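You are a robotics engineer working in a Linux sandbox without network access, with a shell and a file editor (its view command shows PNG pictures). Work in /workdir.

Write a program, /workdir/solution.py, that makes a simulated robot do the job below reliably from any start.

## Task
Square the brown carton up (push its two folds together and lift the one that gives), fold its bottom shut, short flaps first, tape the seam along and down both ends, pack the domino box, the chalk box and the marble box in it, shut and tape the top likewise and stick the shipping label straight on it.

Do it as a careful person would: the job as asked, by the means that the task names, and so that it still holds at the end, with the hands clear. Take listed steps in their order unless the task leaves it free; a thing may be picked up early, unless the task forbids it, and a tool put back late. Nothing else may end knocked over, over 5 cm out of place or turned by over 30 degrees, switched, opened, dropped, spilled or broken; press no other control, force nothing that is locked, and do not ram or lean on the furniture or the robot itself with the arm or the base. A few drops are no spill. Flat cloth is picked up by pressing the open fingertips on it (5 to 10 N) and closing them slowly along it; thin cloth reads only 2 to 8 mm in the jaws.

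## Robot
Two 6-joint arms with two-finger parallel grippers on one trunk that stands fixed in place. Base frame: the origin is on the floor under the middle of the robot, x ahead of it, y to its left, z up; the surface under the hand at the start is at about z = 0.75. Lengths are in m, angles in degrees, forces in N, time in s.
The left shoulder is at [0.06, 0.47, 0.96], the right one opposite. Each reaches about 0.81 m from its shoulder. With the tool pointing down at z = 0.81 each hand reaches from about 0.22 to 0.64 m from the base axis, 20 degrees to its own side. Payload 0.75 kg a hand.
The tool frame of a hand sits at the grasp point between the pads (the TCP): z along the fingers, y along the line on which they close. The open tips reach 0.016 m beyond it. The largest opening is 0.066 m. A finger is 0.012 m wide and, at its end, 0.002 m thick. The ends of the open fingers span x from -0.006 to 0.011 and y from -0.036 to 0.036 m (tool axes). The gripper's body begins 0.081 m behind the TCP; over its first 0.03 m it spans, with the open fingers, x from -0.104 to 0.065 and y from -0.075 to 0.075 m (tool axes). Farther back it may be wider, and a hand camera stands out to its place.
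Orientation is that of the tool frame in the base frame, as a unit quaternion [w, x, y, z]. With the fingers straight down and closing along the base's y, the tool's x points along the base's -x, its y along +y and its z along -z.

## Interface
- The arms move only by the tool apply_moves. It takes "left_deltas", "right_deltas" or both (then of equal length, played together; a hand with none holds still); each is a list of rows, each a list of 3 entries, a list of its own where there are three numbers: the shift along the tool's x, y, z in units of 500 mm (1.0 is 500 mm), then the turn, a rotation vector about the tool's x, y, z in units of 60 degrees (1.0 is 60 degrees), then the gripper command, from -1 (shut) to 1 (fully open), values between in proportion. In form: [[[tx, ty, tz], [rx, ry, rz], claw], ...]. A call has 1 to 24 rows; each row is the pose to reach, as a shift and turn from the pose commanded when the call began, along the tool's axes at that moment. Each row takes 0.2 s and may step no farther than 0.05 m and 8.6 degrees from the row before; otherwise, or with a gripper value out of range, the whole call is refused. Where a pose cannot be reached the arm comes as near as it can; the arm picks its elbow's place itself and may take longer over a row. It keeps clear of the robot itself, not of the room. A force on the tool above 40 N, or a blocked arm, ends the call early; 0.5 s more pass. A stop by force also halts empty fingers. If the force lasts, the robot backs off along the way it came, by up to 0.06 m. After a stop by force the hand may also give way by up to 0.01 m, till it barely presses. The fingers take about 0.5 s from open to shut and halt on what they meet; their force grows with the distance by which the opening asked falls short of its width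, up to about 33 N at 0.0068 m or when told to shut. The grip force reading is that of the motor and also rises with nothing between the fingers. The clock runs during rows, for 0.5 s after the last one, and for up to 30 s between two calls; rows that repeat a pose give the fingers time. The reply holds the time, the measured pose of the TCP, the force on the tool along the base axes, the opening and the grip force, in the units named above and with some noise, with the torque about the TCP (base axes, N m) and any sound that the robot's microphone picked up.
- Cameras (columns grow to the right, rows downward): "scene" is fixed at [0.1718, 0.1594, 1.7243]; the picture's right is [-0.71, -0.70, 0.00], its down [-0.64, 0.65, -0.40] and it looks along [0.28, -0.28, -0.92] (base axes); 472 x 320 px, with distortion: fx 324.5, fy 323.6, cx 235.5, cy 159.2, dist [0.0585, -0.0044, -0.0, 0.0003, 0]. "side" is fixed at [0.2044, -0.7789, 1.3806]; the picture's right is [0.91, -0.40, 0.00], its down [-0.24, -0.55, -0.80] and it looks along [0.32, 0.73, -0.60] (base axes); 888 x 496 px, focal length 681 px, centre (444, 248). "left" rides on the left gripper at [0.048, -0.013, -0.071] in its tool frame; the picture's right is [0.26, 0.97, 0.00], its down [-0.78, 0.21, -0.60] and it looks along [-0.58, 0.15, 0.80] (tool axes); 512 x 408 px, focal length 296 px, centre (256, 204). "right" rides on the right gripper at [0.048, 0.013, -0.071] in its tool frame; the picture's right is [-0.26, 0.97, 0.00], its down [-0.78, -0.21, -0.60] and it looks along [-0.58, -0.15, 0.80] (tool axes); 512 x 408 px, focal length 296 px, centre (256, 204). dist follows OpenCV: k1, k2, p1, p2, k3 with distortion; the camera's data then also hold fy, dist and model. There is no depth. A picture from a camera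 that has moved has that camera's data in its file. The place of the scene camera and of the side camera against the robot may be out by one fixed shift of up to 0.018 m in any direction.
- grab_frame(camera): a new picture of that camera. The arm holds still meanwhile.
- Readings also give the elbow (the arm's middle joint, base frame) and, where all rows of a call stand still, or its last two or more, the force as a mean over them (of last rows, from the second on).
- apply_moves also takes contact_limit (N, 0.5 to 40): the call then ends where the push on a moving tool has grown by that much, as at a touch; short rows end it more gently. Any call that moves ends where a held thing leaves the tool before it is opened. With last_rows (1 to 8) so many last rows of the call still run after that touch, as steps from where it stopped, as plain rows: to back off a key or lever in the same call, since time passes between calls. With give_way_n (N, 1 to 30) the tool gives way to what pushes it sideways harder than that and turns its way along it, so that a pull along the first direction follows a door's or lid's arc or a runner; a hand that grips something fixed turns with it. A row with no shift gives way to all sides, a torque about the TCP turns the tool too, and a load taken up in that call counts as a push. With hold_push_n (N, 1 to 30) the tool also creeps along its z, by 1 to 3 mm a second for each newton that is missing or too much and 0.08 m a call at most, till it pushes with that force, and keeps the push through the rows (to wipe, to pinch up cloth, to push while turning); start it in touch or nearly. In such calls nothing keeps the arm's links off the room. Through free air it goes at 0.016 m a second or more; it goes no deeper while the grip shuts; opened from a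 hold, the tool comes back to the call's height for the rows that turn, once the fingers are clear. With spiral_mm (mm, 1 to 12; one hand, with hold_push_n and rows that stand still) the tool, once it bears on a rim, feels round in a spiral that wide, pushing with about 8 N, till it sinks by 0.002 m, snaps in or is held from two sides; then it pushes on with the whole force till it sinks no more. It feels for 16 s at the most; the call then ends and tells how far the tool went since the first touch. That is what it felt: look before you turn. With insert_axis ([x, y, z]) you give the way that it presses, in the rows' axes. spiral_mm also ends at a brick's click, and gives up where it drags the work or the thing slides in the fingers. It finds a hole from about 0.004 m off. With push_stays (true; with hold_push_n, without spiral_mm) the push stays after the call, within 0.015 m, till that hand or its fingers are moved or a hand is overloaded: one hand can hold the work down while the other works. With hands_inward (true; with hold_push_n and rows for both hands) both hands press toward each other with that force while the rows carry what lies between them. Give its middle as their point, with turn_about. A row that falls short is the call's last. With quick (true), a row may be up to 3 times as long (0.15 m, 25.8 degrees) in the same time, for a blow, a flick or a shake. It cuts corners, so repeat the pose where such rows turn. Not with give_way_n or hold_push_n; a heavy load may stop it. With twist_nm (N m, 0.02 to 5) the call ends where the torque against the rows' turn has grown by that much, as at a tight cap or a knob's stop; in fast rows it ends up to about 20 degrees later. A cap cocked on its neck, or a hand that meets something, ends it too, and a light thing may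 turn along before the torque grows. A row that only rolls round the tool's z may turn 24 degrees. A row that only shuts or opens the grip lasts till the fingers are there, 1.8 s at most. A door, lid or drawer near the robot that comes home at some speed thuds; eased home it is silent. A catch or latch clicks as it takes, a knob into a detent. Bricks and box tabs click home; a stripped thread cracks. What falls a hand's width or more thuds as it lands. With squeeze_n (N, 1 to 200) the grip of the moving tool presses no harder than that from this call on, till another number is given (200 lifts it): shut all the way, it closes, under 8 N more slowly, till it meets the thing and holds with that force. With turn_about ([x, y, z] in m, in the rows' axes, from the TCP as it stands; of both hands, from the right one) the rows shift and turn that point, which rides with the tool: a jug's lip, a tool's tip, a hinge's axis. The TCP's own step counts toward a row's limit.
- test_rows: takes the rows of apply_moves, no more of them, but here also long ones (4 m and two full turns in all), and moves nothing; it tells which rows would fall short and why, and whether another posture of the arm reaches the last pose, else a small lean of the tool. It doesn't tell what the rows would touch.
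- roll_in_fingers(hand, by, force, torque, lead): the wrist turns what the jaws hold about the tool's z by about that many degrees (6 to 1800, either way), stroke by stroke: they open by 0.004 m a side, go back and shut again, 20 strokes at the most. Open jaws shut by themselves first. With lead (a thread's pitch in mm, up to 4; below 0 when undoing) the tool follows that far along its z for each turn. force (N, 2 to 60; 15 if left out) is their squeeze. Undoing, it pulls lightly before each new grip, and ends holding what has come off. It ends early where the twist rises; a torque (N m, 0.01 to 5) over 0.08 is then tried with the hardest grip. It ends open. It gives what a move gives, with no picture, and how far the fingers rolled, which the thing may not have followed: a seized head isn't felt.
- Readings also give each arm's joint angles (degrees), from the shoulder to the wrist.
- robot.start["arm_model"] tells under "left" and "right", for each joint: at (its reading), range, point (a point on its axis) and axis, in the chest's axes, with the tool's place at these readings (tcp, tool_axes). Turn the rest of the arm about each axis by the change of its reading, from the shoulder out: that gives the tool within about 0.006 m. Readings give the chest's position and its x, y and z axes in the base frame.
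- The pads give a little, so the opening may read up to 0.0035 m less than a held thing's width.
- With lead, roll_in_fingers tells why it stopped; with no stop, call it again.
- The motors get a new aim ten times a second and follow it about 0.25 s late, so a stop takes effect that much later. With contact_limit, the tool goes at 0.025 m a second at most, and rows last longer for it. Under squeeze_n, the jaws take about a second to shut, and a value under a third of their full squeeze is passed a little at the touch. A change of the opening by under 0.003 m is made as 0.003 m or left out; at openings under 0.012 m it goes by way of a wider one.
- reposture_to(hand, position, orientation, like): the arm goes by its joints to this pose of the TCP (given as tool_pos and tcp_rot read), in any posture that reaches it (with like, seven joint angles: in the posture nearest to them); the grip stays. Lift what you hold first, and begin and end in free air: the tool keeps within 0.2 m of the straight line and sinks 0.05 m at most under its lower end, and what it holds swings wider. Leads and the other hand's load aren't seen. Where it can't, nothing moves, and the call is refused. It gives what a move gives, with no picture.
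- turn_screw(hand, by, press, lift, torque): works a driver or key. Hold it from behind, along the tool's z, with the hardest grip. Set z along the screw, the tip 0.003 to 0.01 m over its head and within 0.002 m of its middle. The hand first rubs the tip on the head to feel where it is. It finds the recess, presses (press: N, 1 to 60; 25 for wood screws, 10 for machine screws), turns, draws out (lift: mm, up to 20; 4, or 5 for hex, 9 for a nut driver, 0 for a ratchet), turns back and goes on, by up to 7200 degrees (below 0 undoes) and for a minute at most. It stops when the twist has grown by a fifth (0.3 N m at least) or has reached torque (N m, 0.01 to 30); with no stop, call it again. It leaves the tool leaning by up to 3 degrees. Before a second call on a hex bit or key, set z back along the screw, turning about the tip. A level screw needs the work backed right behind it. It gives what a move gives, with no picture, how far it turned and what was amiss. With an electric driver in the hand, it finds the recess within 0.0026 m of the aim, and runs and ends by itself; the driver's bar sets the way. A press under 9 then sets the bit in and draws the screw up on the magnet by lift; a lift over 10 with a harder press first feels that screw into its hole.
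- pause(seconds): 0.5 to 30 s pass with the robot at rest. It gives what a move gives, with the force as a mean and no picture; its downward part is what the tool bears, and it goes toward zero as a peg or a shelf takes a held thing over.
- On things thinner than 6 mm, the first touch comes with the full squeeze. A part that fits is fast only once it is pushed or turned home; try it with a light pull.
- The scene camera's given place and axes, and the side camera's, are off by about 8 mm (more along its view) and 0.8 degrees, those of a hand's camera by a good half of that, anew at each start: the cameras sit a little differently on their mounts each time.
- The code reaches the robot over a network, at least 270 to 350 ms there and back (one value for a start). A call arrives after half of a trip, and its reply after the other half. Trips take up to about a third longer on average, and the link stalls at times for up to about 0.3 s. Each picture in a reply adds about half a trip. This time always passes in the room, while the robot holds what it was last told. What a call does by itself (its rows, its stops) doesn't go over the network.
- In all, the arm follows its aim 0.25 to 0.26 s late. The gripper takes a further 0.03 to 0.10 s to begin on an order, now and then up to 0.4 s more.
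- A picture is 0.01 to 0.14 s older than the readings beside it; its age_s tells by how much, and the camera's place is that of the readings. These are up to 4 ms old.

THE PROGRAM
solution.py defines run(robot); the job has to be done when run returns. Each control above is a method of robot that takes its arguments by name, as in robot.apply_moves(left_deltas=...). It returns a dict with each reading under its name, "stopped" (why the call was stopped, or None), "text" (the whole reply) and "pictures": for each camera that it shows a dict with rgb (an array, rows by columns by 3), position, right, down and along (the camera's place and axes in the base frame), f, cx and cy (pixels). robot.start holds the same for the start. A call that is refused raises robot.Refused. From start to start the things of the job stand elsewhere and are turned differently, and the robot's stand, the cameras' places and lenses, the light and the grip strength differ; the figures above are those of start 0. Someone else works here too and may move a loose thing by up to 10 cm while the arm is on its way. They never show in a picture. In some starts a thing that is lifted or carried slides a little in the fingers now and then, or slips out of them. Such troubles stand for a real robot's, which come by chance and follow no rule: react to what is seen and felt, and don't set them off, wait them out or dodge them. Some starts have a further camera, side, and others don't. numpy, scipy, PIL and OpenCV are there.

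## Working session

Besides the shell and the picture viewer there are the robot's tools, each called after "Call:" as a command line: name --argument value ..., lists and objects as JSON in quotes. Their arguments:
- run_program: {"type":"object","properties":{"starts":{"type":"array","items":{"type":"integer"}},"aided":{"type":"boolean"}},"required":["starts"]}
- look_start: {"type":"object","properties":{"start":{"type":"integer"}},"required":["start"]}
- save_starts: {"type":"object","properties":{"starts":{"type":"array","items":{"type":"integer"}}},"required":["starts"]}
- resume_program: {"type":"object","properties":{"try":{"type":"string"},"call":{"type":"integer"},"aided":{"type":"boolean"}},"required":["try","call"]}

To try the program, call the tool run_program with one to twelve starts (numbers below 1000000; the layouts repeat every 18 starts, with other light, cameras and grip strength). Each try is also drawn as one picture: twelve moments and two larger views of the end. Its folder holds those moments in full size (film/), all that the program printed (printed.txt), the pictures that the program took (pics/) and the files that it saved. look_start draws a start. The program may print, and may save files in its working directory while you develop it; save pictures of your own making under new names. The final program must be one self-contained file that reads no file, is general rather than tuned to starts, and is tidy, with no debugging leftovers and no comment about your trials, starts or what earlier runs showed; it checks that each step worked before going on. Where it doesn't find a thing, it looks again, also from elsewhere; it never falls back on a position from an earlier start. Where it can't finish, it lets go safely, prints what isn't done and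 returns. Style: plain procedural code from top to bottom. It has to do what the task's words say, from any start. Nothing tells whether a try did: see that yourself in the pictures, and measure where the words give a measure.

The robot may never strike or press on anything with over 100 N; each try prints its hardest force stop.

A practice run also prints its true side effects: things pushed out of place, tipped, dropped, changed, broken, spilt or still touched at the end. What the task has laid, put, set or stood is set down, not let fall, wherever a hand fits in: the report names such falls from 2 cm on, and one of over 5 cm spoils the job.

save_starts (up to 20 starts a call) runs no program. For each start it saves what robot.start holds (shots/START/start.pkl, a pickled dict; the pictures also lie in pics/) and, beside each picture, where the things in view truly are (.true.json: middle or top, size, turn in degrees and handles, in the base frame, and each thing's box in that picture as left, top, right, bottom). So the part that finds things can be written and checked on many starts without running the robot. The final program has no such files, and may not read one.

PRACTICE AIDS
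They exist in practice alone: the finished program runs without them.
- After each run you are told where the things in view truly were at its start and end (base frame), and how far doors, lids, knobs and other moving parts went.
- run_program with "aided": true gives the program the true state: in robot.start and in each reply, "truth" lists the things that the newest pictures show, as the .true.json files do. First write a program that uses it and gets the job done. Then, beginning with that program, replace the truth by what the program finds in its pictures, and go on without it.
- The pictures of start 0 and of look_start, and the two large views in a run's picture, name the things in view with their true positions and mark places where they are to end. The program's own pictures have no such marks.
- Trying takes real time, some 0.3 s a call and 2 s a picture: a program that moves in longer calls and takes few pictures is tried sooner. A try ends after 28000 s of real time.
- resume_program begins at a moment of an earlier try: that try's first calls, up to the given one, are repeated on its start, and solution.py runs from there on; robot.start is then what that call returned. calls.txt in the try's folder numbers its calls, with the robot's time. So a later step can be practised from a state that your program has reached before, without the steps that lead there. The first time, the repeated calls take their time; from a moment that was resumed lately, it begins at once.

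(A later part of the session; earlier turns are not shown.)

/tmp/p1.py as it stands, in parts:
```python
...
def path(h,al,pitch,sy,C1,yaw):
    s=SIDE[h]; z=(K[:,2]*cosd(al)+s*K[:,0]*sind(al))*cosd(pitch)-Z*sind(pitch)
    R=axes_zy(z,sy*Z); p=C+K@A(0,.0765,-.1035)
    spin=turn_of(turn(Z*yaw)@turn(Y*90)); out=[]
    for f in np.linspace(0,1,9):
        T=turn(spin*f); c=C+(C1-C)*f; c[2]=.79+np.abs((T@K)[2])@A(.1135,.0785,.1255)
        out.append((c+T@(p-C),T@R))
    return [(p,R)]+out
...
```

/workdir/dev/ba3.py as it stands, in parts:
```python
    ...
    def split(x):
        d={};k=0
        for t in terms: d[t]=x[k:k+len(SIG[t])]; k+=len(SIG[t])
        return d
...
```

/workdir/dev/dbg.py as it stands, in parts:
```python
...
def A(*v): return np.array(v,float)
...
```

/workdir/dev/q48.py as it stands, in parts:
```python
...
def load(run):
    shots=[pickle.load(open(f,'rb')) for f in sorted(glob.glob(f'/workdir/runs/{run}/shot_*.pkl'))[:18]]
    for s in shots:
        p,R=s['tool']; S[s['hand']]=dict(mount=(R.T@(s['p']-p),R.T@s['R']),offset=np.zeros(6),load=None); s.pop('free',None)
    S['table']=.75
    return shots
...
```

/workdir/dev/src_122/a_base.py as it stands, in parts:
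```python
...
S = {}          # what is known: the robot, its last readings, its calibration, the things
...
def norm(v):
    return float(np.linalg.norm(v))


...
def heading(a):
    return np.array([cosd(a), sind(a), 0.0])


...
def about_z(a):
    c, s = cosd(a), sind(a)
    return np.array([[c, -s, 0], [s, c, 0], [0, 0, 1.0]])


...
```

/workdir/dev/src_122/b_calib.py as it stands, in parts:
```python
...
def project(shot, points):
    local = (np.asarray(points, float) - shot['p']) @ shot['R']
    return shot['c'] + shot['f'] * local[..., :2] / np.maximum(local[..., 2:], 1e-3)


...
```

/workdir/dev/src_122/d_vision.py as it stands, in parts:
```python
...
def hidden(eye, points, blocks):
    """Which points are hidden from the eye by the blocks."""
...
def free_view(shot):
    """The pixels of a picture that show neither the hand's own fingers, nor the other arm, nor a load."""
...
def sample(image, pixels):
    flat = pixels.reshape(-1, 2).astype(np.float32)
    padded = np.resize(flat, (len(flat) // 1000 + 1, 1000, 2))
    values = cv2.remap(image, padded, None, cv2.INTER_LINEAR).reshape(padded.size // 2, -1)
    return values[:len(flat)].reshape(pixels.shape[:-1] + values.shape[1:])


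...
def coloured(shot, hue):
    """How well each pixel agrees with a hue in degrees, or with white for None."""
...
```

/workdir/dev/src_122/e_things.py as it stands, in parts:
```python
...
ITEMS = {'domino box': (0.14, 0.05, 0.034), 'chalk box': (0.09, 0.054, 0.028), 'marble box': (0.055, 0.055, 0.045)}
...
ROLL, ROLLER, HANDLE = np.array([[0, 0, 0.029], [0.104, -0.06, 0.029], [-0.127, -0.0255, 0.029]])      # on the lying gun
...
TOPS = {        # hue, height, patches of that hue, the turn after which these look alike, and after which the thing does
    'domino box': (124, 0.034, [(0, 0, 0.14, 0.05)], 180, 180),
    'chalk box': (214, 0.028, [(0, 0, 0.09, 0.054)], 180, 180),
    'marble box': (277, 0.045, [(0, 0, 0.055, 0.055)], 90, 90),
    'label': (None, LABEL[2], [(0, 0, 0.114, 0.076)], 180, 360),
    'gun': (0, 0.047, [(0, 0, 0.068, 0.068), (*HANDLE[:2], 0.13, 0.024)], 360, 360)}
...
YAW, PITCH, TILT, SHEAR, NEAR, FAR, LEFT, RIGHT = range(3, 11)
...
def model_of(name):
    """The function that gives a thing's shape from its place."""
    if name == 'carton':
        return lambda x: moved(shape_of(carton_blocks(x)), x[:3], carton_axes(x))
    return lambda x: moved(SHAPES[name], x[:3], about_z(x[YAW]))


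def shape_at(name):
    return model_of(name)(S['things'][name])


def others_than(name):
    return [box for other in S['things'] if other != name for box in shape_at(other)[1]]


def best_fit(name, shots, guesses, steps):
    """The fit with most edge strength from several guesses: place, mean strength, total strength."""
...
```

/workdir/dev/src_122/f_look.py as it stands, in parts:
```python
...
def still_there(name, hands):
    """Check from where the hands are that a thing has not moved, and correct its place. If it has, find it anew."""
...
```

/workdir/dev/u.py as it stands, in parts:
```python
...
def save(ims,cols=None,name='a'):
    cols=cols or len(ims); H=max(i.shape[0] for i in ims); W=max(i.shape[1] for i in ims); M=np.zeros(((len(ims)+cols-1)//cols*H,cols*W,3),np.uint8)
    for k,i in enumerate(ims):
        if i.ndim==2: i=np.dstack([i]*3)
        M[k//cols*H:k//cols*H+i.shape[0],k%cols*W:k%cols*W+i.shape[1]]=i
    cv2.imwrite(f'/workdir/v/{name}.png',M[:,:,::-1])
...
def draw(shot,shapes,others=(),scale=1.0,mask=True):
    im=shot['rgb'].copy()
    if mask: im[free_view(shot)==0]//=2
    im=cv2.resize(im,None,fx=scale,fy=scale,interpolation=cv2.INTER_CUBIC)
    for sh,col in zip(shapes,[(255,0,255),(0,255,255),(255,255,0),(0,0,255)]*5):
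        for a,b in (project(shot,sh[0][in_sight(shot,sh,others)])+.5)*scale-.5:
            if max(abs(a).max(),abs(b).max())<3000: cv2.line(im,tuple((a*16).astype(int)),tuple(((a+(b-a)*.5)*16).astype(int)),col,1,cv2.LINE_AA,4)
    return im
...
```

```bash
cd /workdir; cat src/b_calib.py | sed -n 1,75p; cat dev/mont.py
```

```text
# ---------------------------------------------------------------- cameras and their calibration

SURVEY = {
    'left': [[67, 0, 110, -21, 75, 52], [67, -5, 112, -21, 53, 111], [38, 30, 58, 7, 93, 89],
             [0, 19, 117, 78, 80, 24], [33, 6, 128, 97, 45, 23], [-9, 8, 131, 79, 69, -12],
             [38, 29, 65, 18, 89, -50], [18, 15, 82, 14, 88, -94], [72, 0, 109, -34, 90, -26]],
    'right': [[39, 21, 68, 5, 102, 79], [56, 8, 102, -24, 70, 96], [53, -16, 121, 26, 43, 61],
              [72, 6, 117, -42, 93, 9], [71, 8, 119, -56, 70, -5], [24, 19, 83, 14, 80, -82],
              [37, 34, 45, 3, 115, -58], [-2, 26, 107, 72, 85, -4], [-19, -6, 133, 56, 65, 3]]}


def begin(robot):
    S.update(robot=robot, read=robot.start, table=0.75, things={}, heard='')
    for hand in HANDS:
        p, R = read_pose(hand)
        shot = robot.start['pictures'][hand]
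        Rc = Rotation.from_matrix(np.column_stack([shot['right'], shot['down'], shot['along']])).as_matrix()
        S[hand] = dict(offset=np.zeros(6), friction=np.ones(6), gain=np.ones(3), grip=1.0,
                       mount=(R.T @ (shot['position'] - p), R.T @ Rc))
    for hand in HANDS:
        empty(hand)
        sync(hand)


def camera_pose(hand, q, mount):
    p, R = forward(hand, q)
    return p + R @ mount[0], R @ mount[1]


def balanced(hand, rgb):
    return np.clip(np.round(rgb * S[hand]['gain']), 0, 255).astype(np.uint8)


def colour_gain(shots):
    """The factors that take a camera's colour cast away: they make the dark board on the robot's left plain grey."""
    spots = list(product(np.arange(0.3, 0.58, 0.006), np.arange(0, 0.42, 0.006), [S['table']]))
    colours = np.vstack([sample(shot['rgb'] * free_view(shot)[..., None], project(shot, spots)) for shot in shots]).astype(float)
    colours = colours[(colours.max(1) < np.minimum(1.35 * colours.min(1), 200)) & (colours.min(1) > 35)]
    return 1 / np.median(colours / colours[:, 1:2], 0) if len(colours) > 200 else np.ones(3)


def picture(hand):
    """A picture from a hand, with its camera's calibrated place."""
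    shot = call('grab_frame', camera=hand)['pictures'][hand]
    return situated(dict(rgb=balanced(hand, shot['rgb']), f=shot['f'], c=np.array([shot['cx'], shot['cy']]) - 0.5,
                         hand=hand, q=read_joints(hand), other=read_joints(OTHER[hand]), gap=gap(hand)))


def situated(shot):
    """Add to a picture where its camera was and which parts of the robot stand in its view."""
    hand, other = shot['hand'], OTHER[shot['hand']]
    q = shot['q'] + S[hand]['offset']
    shot['p'], shot['R'] = camera_pose(hand, q, S[hand]['mount'])
    shot['tool'] = p, R = forward(hand, q)
    finger = np.vstack([FINGER, FINGER_ROOT]) + [0, shot['gap'] / 2, 0]
    elbow, wrist, p2, R2 = links(other, shot['other'] + S[other]['offset'])
    ball = 0.05 * np.vstack([np.eye(3), -np.eye(3)])
    points = p2 + gripper_points(0.05) @ R2.T
    shot['masks'] = [p + finger @ R.T, p + finger * [1, -1, 1] @ R.T, points[:2 * len(FINGER)], points[2 * len(FINGER):],
                     np.vstack([wrist + ball, elbow + ball])]
    shot['masks'] += [at + S[h]['load'] @ axes.T for h, at, axes in ((hand, p, R), (other, p2, R2)) if S[h]['load'] is not None]
    return shot


def project(shot, points):
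    local = (np.asarray(points, float) - shot['p']) @ shot['R']
    return shot['c'] + shot['f'] * local[..., :2] / np.maximum(local[..., 2:], 1e-3)


def rays(shot, pixels):
    flat = (np.asarray(pixels, float) - shot['c']) / shot['f']
    return np.concatenate([flat, np.ones(flat.shape[:-1] + (1,))], -1) @ shot['R'].T

import sys,glob
from PIL import Image,ImageDraw
run,a,b=sys.argv[1],int(sys.argv[2]),int(sys.argv[3]); cols=int(sys.argv[4]) if len(sys.argv)>4 else 5
fs=[f for f in sorted(glob.glob('runs/%s/pics/*.png'%run)) if a<=int(f.split('/')[-1].split('_')[0])<=b]
w=1400//cols; h=w*408//512
W=Image.new('RGB',(w*cols,h*((len(fs)+cols-1)//cols)))
for i,f in enumerate(fs):
    im=Image.open(f).convert('RGB').resize((w,h),Image.LANCZOS); ImageDraw.Draw(im).text((4,4),f.split('/')[-1][:-4],fill=(255,255,0)); W.paste(im,(i%cols*w,i//cols*h))
W.save('/tmp/m.png'); print(len(fs))
```

```bash
cd /workdir; mkdir -p runs/k318 && ln -sfn /workdir/dev/keep/p318 runs/k318/pics; python dev/mont.py k318 320 393 4; python - <<'E'
import json,glob
for f in sorted(glob.glob('/workdir/dev/keep/p318/3[2-9]*_*.json')):
    j=json.load(open(f)); print(f.split('/')[-1], j['position'], j['along'])
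E
```

```text
11
326_left.json [0.2875, -0.0735, 1.1476] [0.358, -0.3036, -0.8829]
329_right.json [0.2845, -0.4461, 1.1655] [0.3934, 0.4649, -0.7932]
338_left.json [0.2899, -0.0887, 1.1489] [0.3561, -0.3057, -0.883]
342_right.json [0.2877, -0.4601, 1.1646] [0.3994, 0.4601, -0.793]
345_left.json [0.3901, 0.1103, 0.9403] [-0.1913, 0.3843, -0.9031]
358_right.json [0.3164, -0.1027, 0.9271] [0.1239, 0.5823, -0.8035]
366_left.json [0.2428, -0.016, 1.0778] [0.4893, -0.5546, -0.6731]
385_right.json [0.3524, -0.3402, 1.0573] [0.581, -0.0614, -0.8116]
388_left.json [0.164, -0.198, 1.0805] [0.7285, -0.1977, -0.6559]
391_right.json [0.3097, -0.5329, 1.167] [0.4046, 0.4638, -0.7882]
393_right.json [0.3097, -0.5326, 1.1679] [0.4062, 0.463, -0.7877]
396_right.json [0.3349, -0.27, 1.1063] [0.2644, -0.2829, -0.922]
399_left.json [0.4931, 0.2786, 1.1035] [-0.2317, 0.4019, -0.8859]
```

View /tmp/m.png

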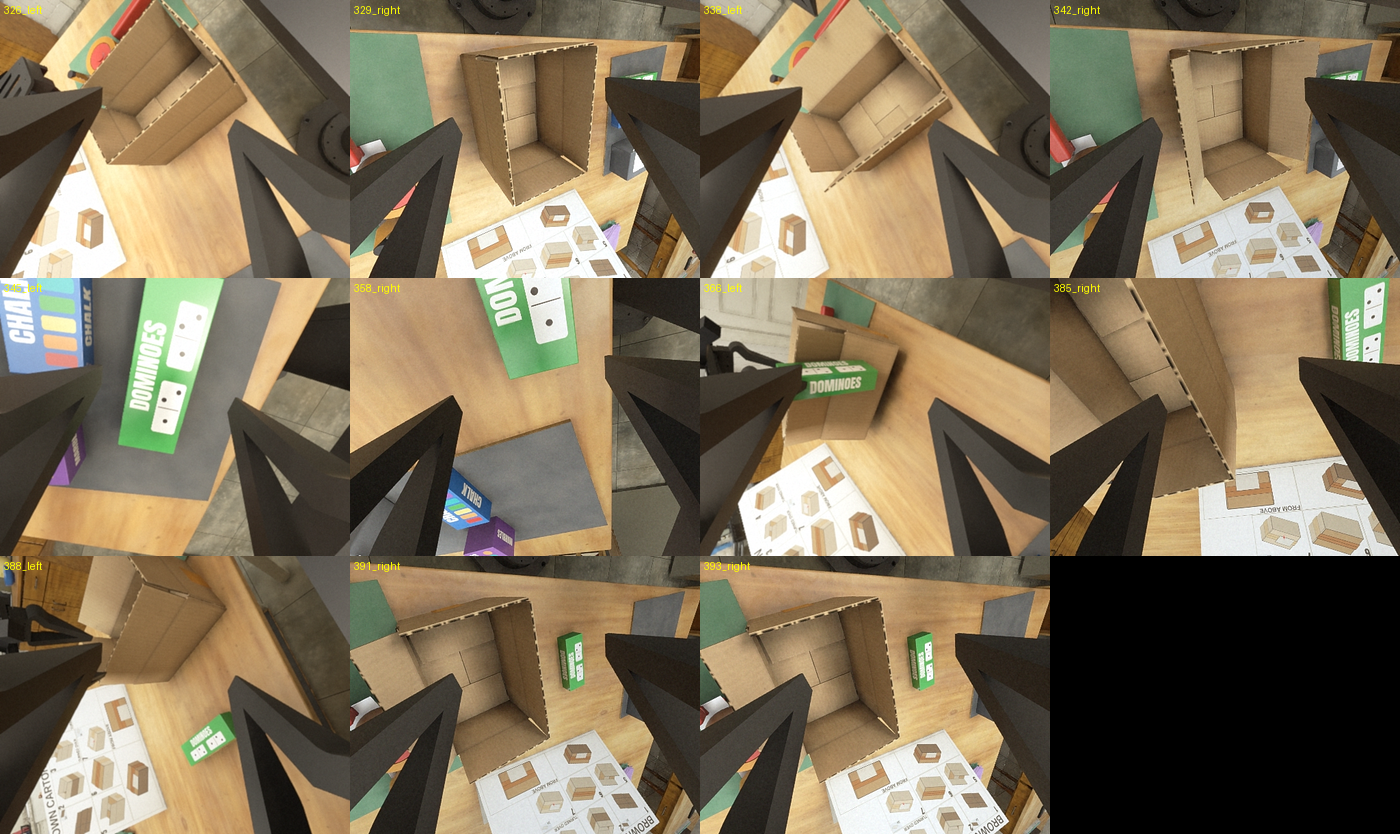

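```bash
cd /workdir; grep -h still_there runs/120_start122/trace.txt | cut -c1-150 | head -40; ls runs/120_start122/*.pkl | wc -l; ls -d runs/11[0-9]_* | wc -l
```

```text
41 t=83 g>g>square_up>g>open_carton>come_to_folds>g>still_there>still_picture  | C[ 368 -213  756] y-84.3 up[ 0  0 90] th2 
43 t=85 g>g>square_up>g>open_carton>come_to_folds>g>still_there>still_picture  | C[ 368 -213  756] y-84.3 up[ 0  0 90] th2 
76 t=164 g>g>square_up>g>overbend>reach_for>g>still_there>still_picture  | C[ 416 -219  828] y90.0 up[ 0  0 90] th85 
78 t=166 g>g>square_up>g>overbend>reach_for>g>still_there>still_picture  | C[ 416 -219  828] y90.0 up[ 0  0 90] th85 
99 t=224 g>close_bottom>g>stand_on_flaps>g>stand_carton>carry_carton>reach_for>g>still_there>still_picture  | C[ 415 -210  829] y89.4 up[ 0  0 90] th9
101 t=225 g>close_bottom>g>stand_on_flaps>g>stand_carton>carry_carton>reach_for>g>still_there>still_picture  | C[ 415 -210  829] y89.4 up[ 0  0 90] th
159 t=360 g>close_bottom>g>close_end>tape_seam>g>take_gun>reach_for>g>still_there>still_picture  | C[ 385 -156  876] y-24.0 up[  0 -90   0] th87 babo=
255 t=585 g>fill>g>turn_over>g>stand_carton>carry_carton>reach_for>g>still_there>still_picture  | C[ 439 -126  863] y88.7 up[87  0  3] th87 babo=90 fb
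257 t=587 g>fill>g>turn_over>g>stand_carton>carry_carton>reach_for>g>still_there>still_picture  | C[ 439 -126  863] y88.7 up[87  0  3] th87 babo=90 fb
284 t=653 g>fill>g>pack>hand_over>pick_box>reach_for>g>still_there>still_picture  | C[ 398 -272  802] y1.9 up[ 0 90  0] th87 bat=-26 fbo=90 ft=-33
297 t=685 g>fill>g>pack>stow>pick_box>reach_for>g>still_there>still_picture  | C[ 398 -272  802] y1.9 up[ 0 90  0] th87 babo=90 bat=-26 lbo=90 rbo=90
315 t=722 g>fill>g>pack>stow>g>still_there>still_picture  | C[ 398 -272  802] y1.9 up[ 0 90  0] th87 babo=90 bat=-26 fbo=90 ft=-33 rbo=90
317 t=725 g>fill>g>pack>stow>g>still_there>still_picture  | C[ 398 -272  802] y1.9 up[ 0 90  0] th87 babo=90 bat=-26 fbo=90 ft=-33 rbo=90
320 t=735 g>fill>g>pack>hand_over>pick_box>reach_for>g>still_there>still_picture  | C[ 398 -272  802] y1.9 up[ 0 90  0] th87 bat=-26 ft=-33 rbo=90
333 t=766 g>fill>g>pack>stow>pick_box>reach_for>g>still_there>still_picture  | C[ 398 -272  802] y1.9 up[ 0 90  0] th87 babo=90 bat=-26 fbo=90 lbo=90 
350 t=799 g>fill>g>pack>stow>g>still_there>still_picture  | C[ 398 -272  802] y1.9 up[ 0 90  0] th87 babo=90 bat=-26 fbo=90 ft=-33 rbo=90
352 t=802 g>fill>g>pack>stow>g>still_there>still_picture  | C[ 398 -272  802] y1.9 up[ 0 90  0] th87 babo=90 bat=-26 fbo=90 ft=-33 rbo=90
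355 t=811 g>fill>g>pack>hand_over>pick_box>reach_for>g>still_there>still_picture  | C[ 398 -272  802] y1.9 up[ 0 90  0] th87 bat=-26 ft=-33 rbo=90
367 t=841 g>fill>g>pack>stow>pick_box>reach_for>g>still_there>still_picture  | C[ 398 -272  802] y1.9 up[ 0 90  0] th87 babo=90 bat=-26 lbo=90 rbo=90
384 t=875 g>fill>g>pack>stow>g>still_there>still_picture  | C[ 398 -272  802] y1.9 up[ 0 90  0] th87 babo=90 bat=-26 fbo=90 ft=-33 lbo=90
386 t=878 g>fill>g>pack>stow>g>still_there>still_picture  | C[ 398 -272  802] y1.9 up[ 0 90  0] th87 babo=90 bat=-26 fbo=90 ft=-33 lbo=90
390 t=887 g>close_top>g>stand_carton>carry_carton>reach_for>g>still_there>still_picture  | C[ 398 -272  802] y1.9 up[ 0 90  0] th87 bat=-26 fbo=90 ft=
392 t=888 g>close_top>g>stand_carton>carry_carton>reach_for>g>still_there>still_picture  | C[ 398 -272  802] y1.9 up[ 0 90  0] th87 bat=-26 fbo=90 ft=
450 t=1025 g>close_top>g>close_end>tape_seam>g>take_gun>reach_for>g>still_there>still_picture  | C[ 390 -169  802] y-28.7 up[ 0 90  0] th88 babo=90 ba
524 t=1197 g>stick_label>take_label>reach_for>g>still_there>still_picture  | C[ 390 -168  802] y-28.7 up[ 0 90  0] th88 bat=90 ft=90 lbo=90 lt=90
536 t=1219 g>stick_label>take_label>g>still_there>still_picture  | C[ 390 -168  802] y-28.8 up[ 0 90  0] th88 babo=90 bat=90 fbo=90 ft=90 lt=90 rbo=90
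103
27
```

```bash
cd /workdir; cat src/l_label.py; cat > dev/st_cases.py <<'E'
exec(open('/workdir/dev/u.py').read())
import re
cases=[]
for d in sorted(glob.glob('runs/11[3-9]_*')+glob.glob('runs/120_*')):
    if not os.path.exists(d+'/trace.txt'): continue
    prev=None
    for l in open(d+'/trace.txt'):
        if 'still_there>still_picture' not in l: continue
        n=int(l.split()[0])+1
        f=d+'/shot_%03d.pkl'%n
        if not os.path.exists(f): continue
        kind='label' if 'take_label>reach_for' in l else 'gun' if 'take_gun>reach_for' in l else 'box' if 'pick_box>reach_for' in l else 'in' if 'stow>g>still_there' in l else None
        if kind=='in':
            if prev!='in1': prev='in1'; continue
        prev=kind
        if not kind: continue
        s=pickle.load(open(f,'rb'))
        name=kind
        if kind in('box','in'):
            names=[k for k in ITEMS if k in s['things']]
            if kind=='box': name=min(names,key=lambda k:norm(s['things'][k][:2]-s['tool'][0][:2]))
            else: name=[k for k in names if norm(s['things'][k][:2]-s['things']['carton'][:2])<.1][-1]
        cases.append((f,kind,name))
pickle.dump(cases,open('dev/st_cases.pkl','wb'))
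from collections import Counter
print(Counter(c[1:] for c in cases))
s=pickle.load(open(cases[3][0],'rb')); print(list(s['truth']))
E
python dev/st_cases.py
```

```text
# ---------------------------------------------------------------- the label

HELD = 0.014        # how much of the label's end is between the fingers
LABEL_LEFT = 0.031      # how far to the left of the seam the label's middle goes


def on_label(point, way, pitch, sense, grip=-1.0):
    """The left hand with one finger over the other and its tips at a point. It points along a way and down by `pitch`."""
    return (*placed(point, axes_zy(way * cosd(pitch) - Z * sind(pitch), Z * sense), (0.002, 0, TIP)), grip)


def peeling(option):
    """The left hand's poses on to the label's free end, and away with it."""
    x, (pitch, sense, swing) = S['things']['label'], option
    way = heading(x[YAW])
    end = x[:3] + Z * LABEL[2] - way * (LABEL[0] - HELD)
    return [on_label(end + way * on + Z * up, heading(x[YAW] + swing), pitch, sense, claw(width)) for on, up, width in (
        (-0.035, 0.04, 0.035), (-0.027, 0.002, 0.035), (0, -0.003, 0.035), (-0.02, 0.035, 0), (-0.03, 0.08, 0), (-0.02, 0.12, 0))]


def laying(up, sense, slid=(0, 0, 0), back=0.0, grip=-1.0):
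    """The left hand's pose with the label's held end this high over the carton and its free end at its place."""
    middle, t, w = seam()
    near = np.sqrt((2 * LABEL[0] - HELD) ** 2 - min(up, 0.045) ** 2) - LABEL[0] + back + slid[0]
    point = middle + t * near + w * (LABEL_LEFT - slid[1]) + Z * (HIGH + 0.002 + up)
    return on_label(point, about_z(-slid[2]) @ -t, np.interp(up, (0.012, 0.045), (26, 12)), sense, grip)


def dabbing(near):
    """Poses of the right hand with its open tips on the label."""
    w = seam()[2]
    return [(*pressing(near, LABEL_LEFT, axes_zy(leaning(lean, 0), w * sense), 0.05)[:3], -Z * 7)
            for lean in (-12, 0, -24) for sense in (1, -1)]


def see_label(shot, tip, yaw, droop):
    """How far the label that reaches from a point toward a heading has slid along and across, and swung. None if it is not there."""
    def model(x):
        way, side = heading(yaw + x[2]), heading(yaw + x[2] + 90)
        spine = np.cumsum([0 * Z] + [(way * cosd(a) - Z * sind(a)) * LABEL[0] / 4 for a in np.linspace(x[3], x[4], 8)], 0)
        spine = tip + unit(spine[1]) * (x[0] - HELD) + side * x[1] + spine
        return line_edges(*(spine + side * LABEL[1]), *(spine - side * LABEL[1])[::-1], spine[0] + side * LABEL[1]), []

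    shot = dict(shot, free=free_view(dict(shot, masks=shot['masks'][:2])))
    fits = [refine([shot], model, (0, across, swung, 13 * droop, 35 * droop), (0.001, 0.001, 0.7, droop, 2 * droop), blurs=(4, 2.5, 1.6, 1))
            for across, swung in product((0, -0.012, 0.012), (0, -12, 12, -25, 25))]
    x, strength, _ = max(fits, key=lambda fit: fit[2])
    rim = model(x)[0].mean(1)
    white = sample(coloured(shot, None), project(shot, 0.8 * rim + 0.2 * rim.mean(0))).mean()
    return x[:3] if strength > 1.5 and white > 0.4 else None


def take_label():
    """Peel the label off its feeder and hold it over the carton. Gives which finger is uppermost and how the label sits."""
    def hovering(sense):
        return [laying(up, sense) for up in (0.1, 0.045, 0.012)]

    def options():
        costs = {sense: rate('left', hovering(sense), room('carton'))[0] for sense in (1, -1)}
        return [(abs(pitch - 22) / 20 + costs[sense] + abs(swing) / 15, (pitch, sense, swing))
                for pitch, sense, swing in product((22, 30, 38, 45, 52), costs, (0, 10, -10))]

    option = reach_for('label', 'left', options, peeling)
    poses = peeling(option)
    move(left=poses[1], hold=1)
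    move(left=poses[2], step=0.008, hold=1)
    set_grip('left', -1, hold=4, squeeze_n=200)
    for target, step in zip(poses[3:], (0.005, 0.008, 0.02)):
        move(left=target, step=step)
    for tries in range(3):
        S['left']['load'] = outline([-0.038, -0.04, 0], [0.038, 0.04, 0.115])
        approach('left', [option[1]], hovering)
        S['left']['load'] = np.array([Z * TIP])
        middle, t, w = seam()
        shot = look('right', middle + Z * 0.12 + w * LABEL_LEFT + np.outer((-0.06, 0, 0.06), t), 0.3, 45, -w)
        if tries == 2 or still_there('carton', ['right']):
            p, R = pose('left')
            return option[1], see_label(shot, p + R @ (0.002, 0, TIP), yaw_of(R[:, 2]), 1)


def lay_label(sense, slid):
    """Lay the label's free end on the carton, pin it there, let go of the other end and press it all down."""
    for up in (0.07, 0.045, 0.03, 0.02):
        move(left=laying(up, sense, slid), step=0.005, hold=1)
    press('right', dabbing(-0.04))
    move(left=laying(0.02, sense, slid, 0, claw(0.014)), hold=3)
    move(left=laying(0.018, sense, slid, 0.03, claw(0.014)), step=0.004, hold=1)
    move(left=laying(0.06, sense, slid, 0.06, claw(0.014)))
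    empty('left')
    park('left')
    for near in (-0.015, 0.015, 0.04):
        target = pressing(near, LABEL_LEFT, aim('right')[1], 0.05)
        move(right=shifted(aim('right'), Z * 0.025), step=0.01)
        move(right=shifted(target, Z * 0.025))
        set_on('right', (*target[:3], -Z * 7))
    lift_off('right')


def stick_label():
    for _ in range(4):
        sense, slid = take_label()
        if slid is not None:
            break
        empty('left')
        find('label')
    check(slid is not None, 'the label does not come off its feeder')
    lay_label(sense, slid)
    see_carton()
    middle, t, w = seam()
    place = middle + Z * (HIGH + 0.002) + w * LABEL_LEFT
    shot = look('right', place + np.outer((-0.06, 0, 0.06), t), 0.26, 10)
    slid = see_label(shot, place + t * (LABEL[0] - HELD), yaw_of(-t), 0)
    check(slid is not None and abs(slid[2]) < 6, 'the label does not lie straight on the carton')
Counter({('box', 'chalk box'): 55, ('box', 'domino box'): 54, ('gun', 'gun'): 52, ('box', 'marble box'): 52, ('in', 'domino box'): 25, ('in', 'chalk box'): 24, ('in', 'marble box'): 24, ('label', 'label'): 24})
['brown carton', 'domino box', 'brown carton inside', 'chalk box', 'marble box', 'shipping label', 'brown carton right top flap', 'brown carton back top flap', 'brown carton front top flap', 'brown carton left top flap', 'brown carton back wall', 'brown carton right wall', 'brown carton left wall', 'brown carton right bottom flap', 'brown carton back bottom flap', 'brown carton front bottom flap']
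```

```bash
cd /workdir; cat > dev/st_bench.py <<'E'
exec(open('/workdir/dev/u.py').read())
import time
cv2.setNumThreads(1)
cases=pickle.load(open('dev/st_cases.pkl','rb')); kinds=sys.argv[1].split(','); N=int(sys.argv[2]); skip=int(sys.argv[3]) if len(sys.argv)>3 else 1
def find(name): pass
rng=np.random.default_rng(0); res={}
for f,kind,name in [c for c in cases if c[1] in kinds][::skip]:
    s=pickle.load(open(f,'rb')); still_picture=lambda h:s; S['table']=.75
    t=s['truth'].get({'gun':'red tape gun','label':'shipping label'}.get(name,name))
    S['things']=dict(s['things']); x=S['things'][name]; ok=still_there(name,['left'])
    r=res.setdefault((kind,name),[0,0,0,0]); r[0]+=ok; r[1]+=1
    if not ok:
        print('rej',f,name,t and np.round((t['centre'][:2]-x[:2])*1000)); continue
    x=S['things'][name]
    for i in range(N):
        d=rng.uniform(.015,.1)*rng.choice([-1,1]); a=0 if rng.uniform()<(.8 if name in('domino box','chalk box') else .5) else 90
        S['things']=dict(s['things']); S['things'][name]=x+np.r_[heading(x[YAW]+a)*d,0]
        ok=still_there(name,['left']); r[2]+=ok; r[3]+=1
        if ok: print('ACC',f,name,a,round(d*1000))
for k,v in res.items(): print(k,'true accepted %d/%d false accepted %d/%d'%tuple(v))
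E
export OMP_NUM_THREADS=1 OPENBLAS_NUM_THREADS=1; (time timeout 400 python dev/st_bench.py box 3 2 > /tmp/b1.txt) 2>&1 | grep real & (timeout 400 python dev/st_bench.py label 5 > /tmp/b2.txt; timeout 200 python dev/st_bench.py gun 3 3 >> /tmp/b2.txt); wait; tail -30 /tmp/b1.txt; tail -30 /tmp/b2.txt
```

```text
real	1m3.422s
rej runs/113_start72/shot_346.pkl chalk box [53.  6.]
ACC runs/113_start73/shot_304.pkl domino box 0 -70
ACC runs/113_start73/shot_304.pkl domino box 90 -48
ACC runs/113_start74/shot_351.pkl chalk box 0 -20
rej runs/113_start75/shot_404.pkl marble box [-79. -20.]
ACC runs/113_start89/shot_314.pkl domino box 0 -16
rej runs/113_start89/shot_377.pkl marble box [-13. -66.]
ACC runs/115_start107/shot_349.pkl chalk box 0 44
rej runs/115_start80/shot_347.pkl marble box [-1.  1.]
ACC runs/116_start113/shot_364.pkl chalk box 0 -26
ACC runs/116_start79/shot_316.pkl domino box 0 -17
ACC runs/116_start79/shot_352.pkl chalk box 0 34
ACC runs/116_start81/shot_311.pkl domino box 0 44
ACC runs/116_start84/shot_300.pkl domino box 0 -17
rej runs/120_start124/shot_310.pkl domino box [ 73. -29.]
ACC runs/120_start126/shot_312.pkl domino box 0 81
ACC runs/120_start126/shot_312.pkl domino box 0 40
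ACC runs/120_start129/shot_358.pkl chalk box 0 37
('box', 'domino box') true accepted 27/28 false accepted 8/81
('box', 'chalk box') true accepted 26/27 false accepted 5/78
('box', 'marble box') true accepted 23/26 false accepted 0/69
ACC runs/113_start73/shot_533.pkl label 90 -18
ACC runs/113_start73/shot_533.pkl label 90 -17
ACC runs/113_start75/shot_587.pkl label 90 73
rej runs/113_start76/shot_544.pkl label [-5. -5.]
ACC runs/113_start89/shot_572.pkl label 90 -22
rej runs/113_start95/shot_582.pkl label [12. -4.]
ACC runs/116_start100/shot_545.pkl label 0 26
ACC runs/116_start100/shot_545.pkl label 0 63
ACC runs/116_start103/shot_525.pkl label 0 27
rej runs/116_start113/shot_558.pkl label [ 9. -3.]
ACC runs/120_start123/shot_545.pkl label 90 23
ACC runs/120_start124/shot_572.pkl label 0 30
ACC runs/120_start126/shot_557.pkl label 90 -21
ACC runs/120_start129/shot_560.pkl label 90 21
('label', 'label') true accepted 21/24 false accepted 11/105
ACC runs/113_start75/shot_513.pkl gun 0 40
rej runs/113_start95/shot_177.pkl gun [-34. -23.]
ACC runs/115_start107/shot_469.pkl gun 0 74
ACC runs/116_start100/shot_471.pkl gun 0 49
ACC runs/116_start113/shot_191.pkl gun 0 68
ACC runs/120_start129/shot_167.pkl gun 0 59
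ACC runs/120_start129/shot_167.pkl gun 0 87
('gun', 'gun') true accepted 17/18 false accepted 6/51
```

```bash
cd /workdir; cat > /tmp/v1.py <<'E'
exec(open('/workdir/dev/u.py').read())
ims=[]
for f,name in (('113_start73/shot_533','label'),('116_start100/shot_545','label'),('120_start126/shot_557','label'),('113_start75/shot_513','gun'),('120_start129/shot_167','gun'),('116_start100/shot_471','gun')):
    s=pickle.load(open('runs/%s.pkl'%f,'rb')); S['things']=s['things']
    ims.append(draw(s,[shape_at(name)]))
save(ims,3)
E
python /tmp/v1.py
```

```text
(no output)
```

View /workdir/v/a.png

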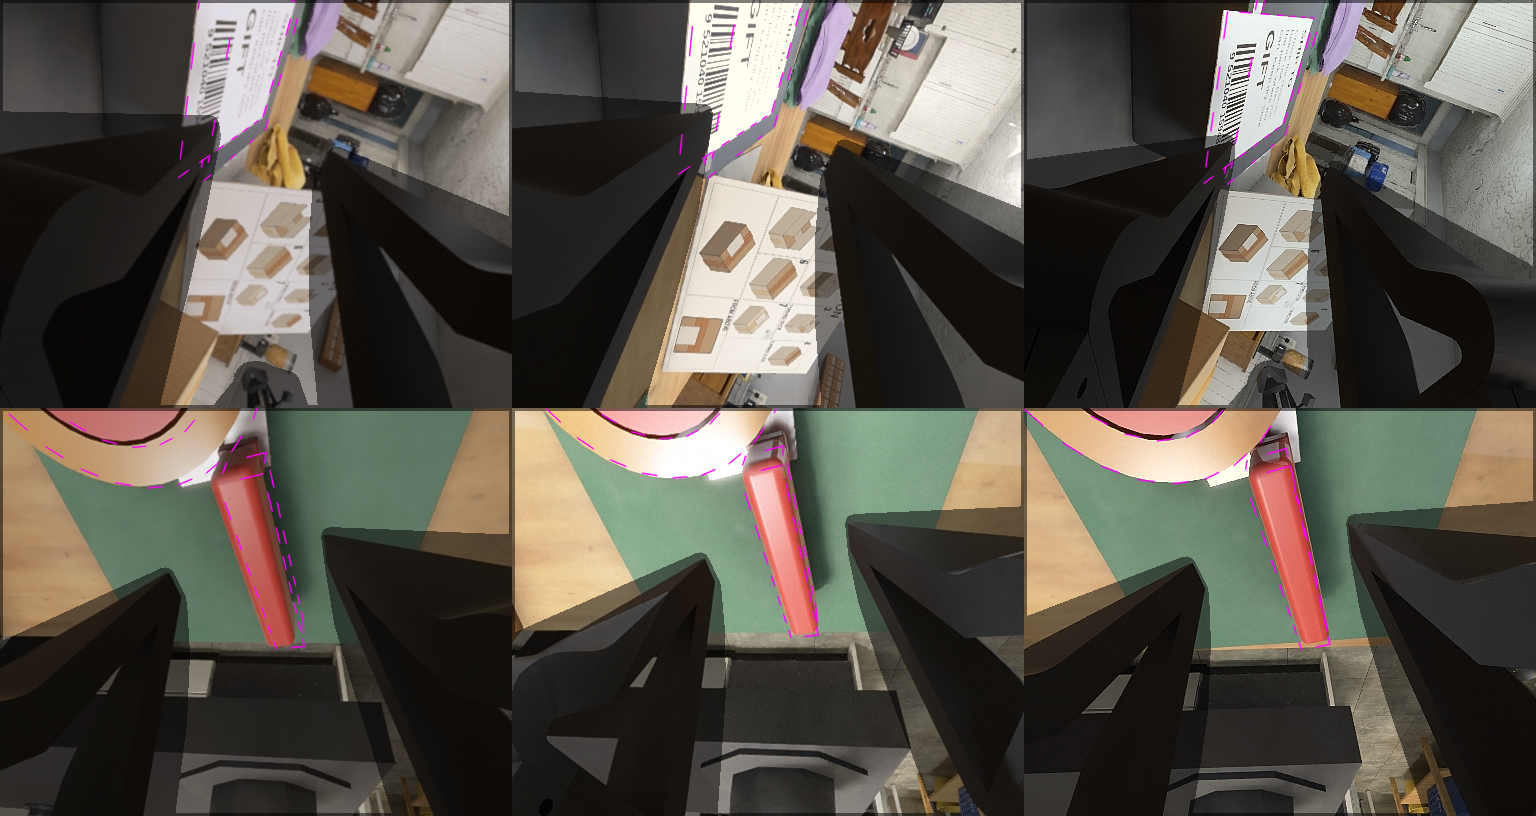

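```bash
cd /workdir; cat > /tmp/c1.py <<'E'
exec(open('/workdir/dev/u.py').read())
cv2.setNumThreads(1)
def sides(name, shot, x, IN=0.005, OUT=0.008):
    hue, top, patches = TOPS[name][:3]
    middle, size, colour = x[:3] + about_z(x[YAW]) @ (*patches[-1][:2], top), patches[-1][2:], coloured(shot, hue)
    out=[]
    for k, off in product(range(4), (-IN, OUT)):
        points = middle + np.linspace(*[(size[k % 2] / 2 + off, end * size[1 - k % 2], 0) for end in (-0.42, 0.42)], 20) @ about_z(x[YAW] + 90 * k).T
        pixels = project(shot, points)
        seen = sample(free_view(shot), pixels)[:, 0] > 0
        if off > 0:
            seen &= ~hidden(shot['p'], 3 * points - 2 * shot['p'], model_of(name)(x)[1])
        seen &= ~hidden(shot['p'], points, others_than(name))
        out.append(sample(colour, pixels)[seen].mean() if seen.sum() > 6 else np.nan)
    return np.array(out).reshape(4,2)
cases=pickle.load(open('dev/st_cases.pkl','rb')); rng=np.random.default_rng(0); R={}
for f,kind,name in cases:
    s=pickle.load(open(f,'rb')); S['table']=.75; S['things']=dict(s['things']); x=S['things'][name]
    found,st,_=best_fit(name,[s],[x],np.r_[0.001, 0.001, 0, 0.4])
    if st<1.6 or norm(found[:2]-x[:2])>.008: continue
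    t=s['truth'].get({'gun':'-','label':'shipping label'}.get(name,name))
    if t and norm(t['centre'][:2]-found[:2])>.015: continue
    v=sides(name,s,found); r=R.setdefault((kind,name),[[],[],[]]); r[0].append(v); r[2].append(f)
    for i in range(12):
        d=rng.uniform(.013,.1)*rng.choice([-1,1]); a=0 if rng.uniform()<.6 else 90
        r[1].append(sides(name,s,found+np.r_[heading(x[YAW]+a)*d,0]))
pickle.dump(R,open('/tmp/c1.pkl','wb'))
import warnings; warnings.simplefilter('ignore')
for k,(t,f,_) in R.items():
    t,f=np.array(t),np.array(f)
    print(k,len(t)); print('  true min-in',np.sort(np.nanmin(t[...,0],1))[:8].round(2),'max-out',np.sort(np.nan_to_num(np.nanmax(t[...,1],1)))[-8:].round(2), 'by side',np.nanmean(t,0).round(2).tolist())
    for a,b in((.3,.5),(.5,.4),(.6,.3)):
        ok=lambda v:~((v[...,0]<a)|(v[...,1]>b)).any(1)
        print('   ',a,b,'true',ok(t).mean().round(2),'false',ok(f).mean().round(3))
E
python /tmp/c1.py
```

```text
('gun', 'gun') 49
  true min-in [0. 0. 0. 0. 0. 0. 0. 0.] max-out [0.   0.01 0.28 0.66 0.66 0.7  0.73 0.77] by side [[0.9, 0.22], [0.99, 0.0], [0.03, 0.0], [0.98, 0.0]]
    0.3 0.5 true 0.06 false 0.014
    0.5 0.4 true 0.0 false 0.009
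    0.6 0.3 true 0.0 false 0.003
('box', 'domino box') 51
  true min-in [0.17 0.22 0.23 0.23 0.23 0.23 0.25 0.25] max-out [0. 0. 0. 0. 0. 0. 0. 0.] by side [[1.0, 0.0], [0.36, 0.0], [1.0, 0.0], [0.47, 0.0]]
    0.3 0.5 true 0.49 false 0.078
    0.5 0.4 true 0.0 false 0.051
    0.6 0.3 true 0.0 false 0.044
('in', 'domino box') 25
  true min-in [0.31 0.31 0.33 0.34 0.34 0.36 0.36 0.37] max-out [0. 0. 0. 0. 0. 0. 0. 0.] by side [[1.0, 0.0], [0.45, 0.0], [nan, nan], [0.44, 0.0]]
    0.3 0.5 true 1.0 false 0.113
    0.5 0.4 true 0.08 false 0.09
    0.6 0.3 true 0.0 false 0.08
('box', 'chalk box') 51
  true min-in [0.17 0.28 0.3  0.32 0.33 0.33 0.33 0.34] max-out [0. 0. 0. 0. 0. 0. 0. 0.] by side [[1.0, 0.0], [0.56, 0.0], [1.0, 0.0], [0.58, 0.0]]
    0.3 0.5 true 0.94 false 0.09
    0.5 0.4 true 0.06 false 0.041
    0.6 0.3 true 0.02 false 0.011
('in', 'chalk box') 24
  true min-in [0.2  0.26 0.3  0.33 0.36 0.37 0.37 0.38] max-out [0. 0. 0. 0. 0. 0. 0. 0.] by side [[1.0, 0.0], [0.54, 0.0], [nan, nan], [0.62, 0.0]]
    0.3 0.5 true 0.88 false 0.101
    0.5 0.4 true 0.42 false 0.08
    0.6 0.3 true 0.08 false 0.066
('box', 'marble box') 48
  true min-in [0.16 0.52 0.57 0.63 0.64 0.65 0.69 0.7 ] max-out [0. 0. 0. 0. 0. 0. 0. 0.] by side [[0.95, 0.0], [0.86, 0.0], [0.95, 0.0], [0.9, 0.0]]
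    0.3 0.5 true 0.98 false 0.092
    0.5 0.4 true 0.98 false 0.076
    0.6 0.3 true 0.94 false 0.075
('in', 'marble box') 17
  true min-in [0.61 0.63 0.65 0.66 0.66 0.68 0.68 0.68] max-out [0. 0. 0. 0. 0. 0. 0. 0.] by side [[0.91, 0.0], [0.84, 0.0], [0.97, 0.0], [0.82, 0.0]]
    0.3 0.5 true 1.0 false 0.26
    0.5 0.4 true 1.0 false 0.225
    0.6 0.3 true 1.0 false 0.221
('label', 'label') 20
  true min-in [0.98 0.98 0.99 0.99 1.   1.   1.   1.  ] max-out [0. 0. 0. 0. 0. 0. 0. 0.] by side [[1.0, nan], [1.0, nan], [1.0, nan], [1.0, nan]]
    0.3 0.5 true 1.0 false 0.288
    0.5 0.4 true 1.0 false 0.217
    0.6 0.3 true 1.0 false 0.2
```

```bash
cd /workdir; cat > /tmp/c2.py <<'E'
exec(open('/workdir/dev/u.py').read())
cv2.setNumThreads(1)
def hull_of(shot, pixels):
    return cv2.fillConvexPoly(np.zeros_like(free_view(shot)), cv2.convexHull(np.clip(pixels, -3000, 3000).astype(np.int32)), 1)
def misfit(name, shot, x, show=False):
    hue, top, patches = TOPS[name][:3]
    cx,cy,l,w=patches[-1]
    if name=='gun': cx,l=cx+.004,l-.008
    low={'label':top,'gun':.02}.get(name,0)
    corners = x[:3] + np.array(list(product((cx-l/2,cx+l/2),(cy-w/2,cy+w/2),(low,top-.004*(name=='gun'))))) @ about_z(x[YAW]).T
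    drawn = hull_of(shot, project(shot, corners)) * free_view(shot)
    parts = cv2.connectedComponents(cv2.morphologyEx((coloured(shot, hue) > 0.5) * free_view(shot), cv2.MORPH_OPEN, np.ones((3,3))))[1]
    ids = parts[(drawn > 0) & (parts > 0)]
    if not len(ids): return 99, 0
    patch = hull_of(shot, np.argwhere(np.isin(parts, ids))[:, ::-1]) * free_view(shot)
    if show: return np.dstack([drawn*255,patch*255,(parts>0)*255]).astype(np.uint8)//2+shot['rgb']//2
    return cv2.distanceTransform(drawn ^ patch, cv2.DIST_L2, 3).max(), (drawn&patch).sum()/max((drawn|patch).sum(),1)
if __name__=='__main__':
  cases=pickle.load(open('dev/st_cases.pkl','rb')); rng=np.random.default_rng(0); R={}
  for f,kind,name in cases:
    s=pickle.load(open(f,'rb')); S['table']=.75; S['things']=dict(s['things']); x=S['things'][name]
    found,st,_=best_fit(name,[s],[x],np.r_[0.001, 0.001, 0, 0.4])
    if st<1.6 or norm(found[:2]-x[:2])>.008: continue
    t=s['truth'].get({'gun':'-','label':'shipping label'}.get(name,name))
    if t and norm(t['centre'][:2]-found[:2])>.015: continue
    v=misfit(name,s,found); r=R.setdefault((kind,name),[[],[],[]]); r[0].append(v); r[2].append((f,found))
    for i in range(6):
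        d=rng.uniform(.013,.1)*rng.choice([-1,1]); a=0 if rng.uniform()<.6 else 90
        r[1].append((*misfit(name,s,found+np.r_[heading(x[YAW]+a)*d,0]),d))
  pickle.dump(R,open('/tmp/c2.pkl','wb'))
  for k,(t,f,_) in R.items():
    t,f=np.array(t),np.array(f)
    print(k,len(t)); print('  true dist',np.median(t[:,0]).round(),np.sort(t[:,0])[-8:].round(),'iou',np.sort(t[:,1])[:8].round(2))
    print('  false dist',np.sort(f[:,0])[:10].round(),'iou',np.sort(f[:,1])[-10:].round(2))
E
python /tmp/c2.py
```

```text
('gun', 'gun') 49
  true dist 9.0 [11. 11. 12. 12. 12. 12. 14. 15.] iou [0.74 0.76 0.76 0.76 0.78 0.79 0.79 0.79]
  false dist [10. 11. 12. 13. 13. 14. 14. 14. 15. 15.] iou [0.69 0.69 0.7  0.7  0.71 0.72 0.73 0.73 0.73 0.77]
('box', 'domino box') 51
  true dist 1.0 [ 2.  2.  4.  8. 11. 14. 15. 15.] iou [0.93 0.93 0.93 0.93 0.95 0.96 0.97 0.97]
  false dist [ 5.  7.  7.  8.  9. 10. 10. 10. 11. 11.] iou [0.91 0.91 0.92 0.92 0.92 0.92 0.93 0.93 0.93 0.93]
('in', 'domino box') 25
  true dist 1.0 [1. 1. 1. 1. 1. 1. 1. 2.] iou [0.95 0.97 0.97 0.97 0.97 0.97 0.97 0.97]
  false dist [ 8.  8.  9.  9. 10. 10. 10. 10. 10. 11.] iou [0.82 0.83 0.83 0.83 0.85 0.86 0.87 0.87 0.88 0.88]
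('box', 'chalk box') 51
  true dist 1.0 [2. 2. 2. 2. 3. 3. 3. 3.] iou [0.95 0.95 0.96 0.96 0.96 0.96 0.96 0.96]
  false dist [11. 11. 12. 12. 13. 13. 13. 15. 16. 16.] iou [0.82 0.83 0.83 0.84 0.84 0.85 0.85 0.86 0.88 0.89]
('in', 'chalk box') 24
  true dist 1.0 [1. 1. 1. 2. 2. 2. 2. 2.] iou [0.94 0.94 0.95 0.95 0.95 0.96 0.96 0.96]
  false dist [10. 10. 11. 12. 13. 13. 13. 14. 14. 15.] iou [0.66 0.67 0.73 0.75 0.75 0.75 0.76 0.76 0.81 0.83]
('box', 'marble box') 48
  true dist 2.0 [ 6.  7.  8.  8.  8.  9. 11. 11.] iou [0.89 0.9  0.92 0.93 0.94 0.94 0.95 0.95]
  false dist [11. 12. 13. 14. 14. 15. 15. 16. 17. 18.] iou [0.61 0.62 0.62 0.65 0.65 0.66 0.67 0.68 0.76 0.81]
('in', 'marble box') 17
  true dist 1.0 [1. 1. 1. 2. 2. 2. 2. 2.] iou [0.94 0.94 0.95 0.95 0.95 0.95 0.95 0.96]
  false dist [ 9. 10. 11. 11. 12. 13. 14. 14. 15. 15.] iou [0.39 0.4  0.42 0.46 0.47 0.49 0.51 0.52 0.57 0.57]
('label', 'label') 20
  true dist 4.0 [ 4.  5.  6.  7.  9. 10. 11. 15.] iou [0.83 0.85 0.85 0.9  0.92 0.92 0.92 0.93]
  false dist [11. 11. 11. 13. 13. 13. 14. 14. 14. 14.] iou [0.7  0.72 0.72 0.72 0.72 0.75 0.76 0.83 0.84 0.88]
```

```bash
cd /workdir; python - <<'E'
s=open('/tmp/c2.py').read()
s=s.replace("    drawn = hull_of","    if name=='gun': corners=x[:3]+(HANDLE+GO+np.array(list(product((-.5,.5),repeat=3)))*GS)@about_z(x[YAW]).T\n    drawn = hull_of").replace("def hull_of","GO=A(0,0,0);GS=A(.13,.0215,.027)\ndef hull_of")
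open('/tmp/c2.py','w').write(s)
__name__='x'; exec(s)
R=pickle.load(open('/tmp/c2.pkl','rb')); ims=[]
for key,n in ((('gun','gun'),4),(('box','domino box'),2),(('box','marble box'),1),(('label','label'),1)):
    t,_,fs=R[key]
    for i in np.argsort([-v[0] for v in t])[:n*3:3]:
        s=pickle.load(open(fs[i][0],'rb')); ims.append(cv2.resize(misfit(key[1],s,fs[i][1],True),None,fx=.7,fy=.7)); print(misfit(key[1],s,fs[i][1]))
save(ims,4)
E
```

```text
(np.float32(13.2436), np.float64(0.7862854858056777))
(np.float32(10.505), np.float64(0.7896753832281335))
(np.float32(10.505), np.float64(0.8168072751177824))
(np.float32(9.8379), np.float64(0.8594944150499706))
(np.float32(15.28), np.float64(0.9315768066163511))
(np.float32(11.3336), np.float64(0.9337205470423463))
(np.float32(11.46), np.float64(0.8907244327312464))
(np.float32(14.648), np.float64(0.8291781508393886))
```

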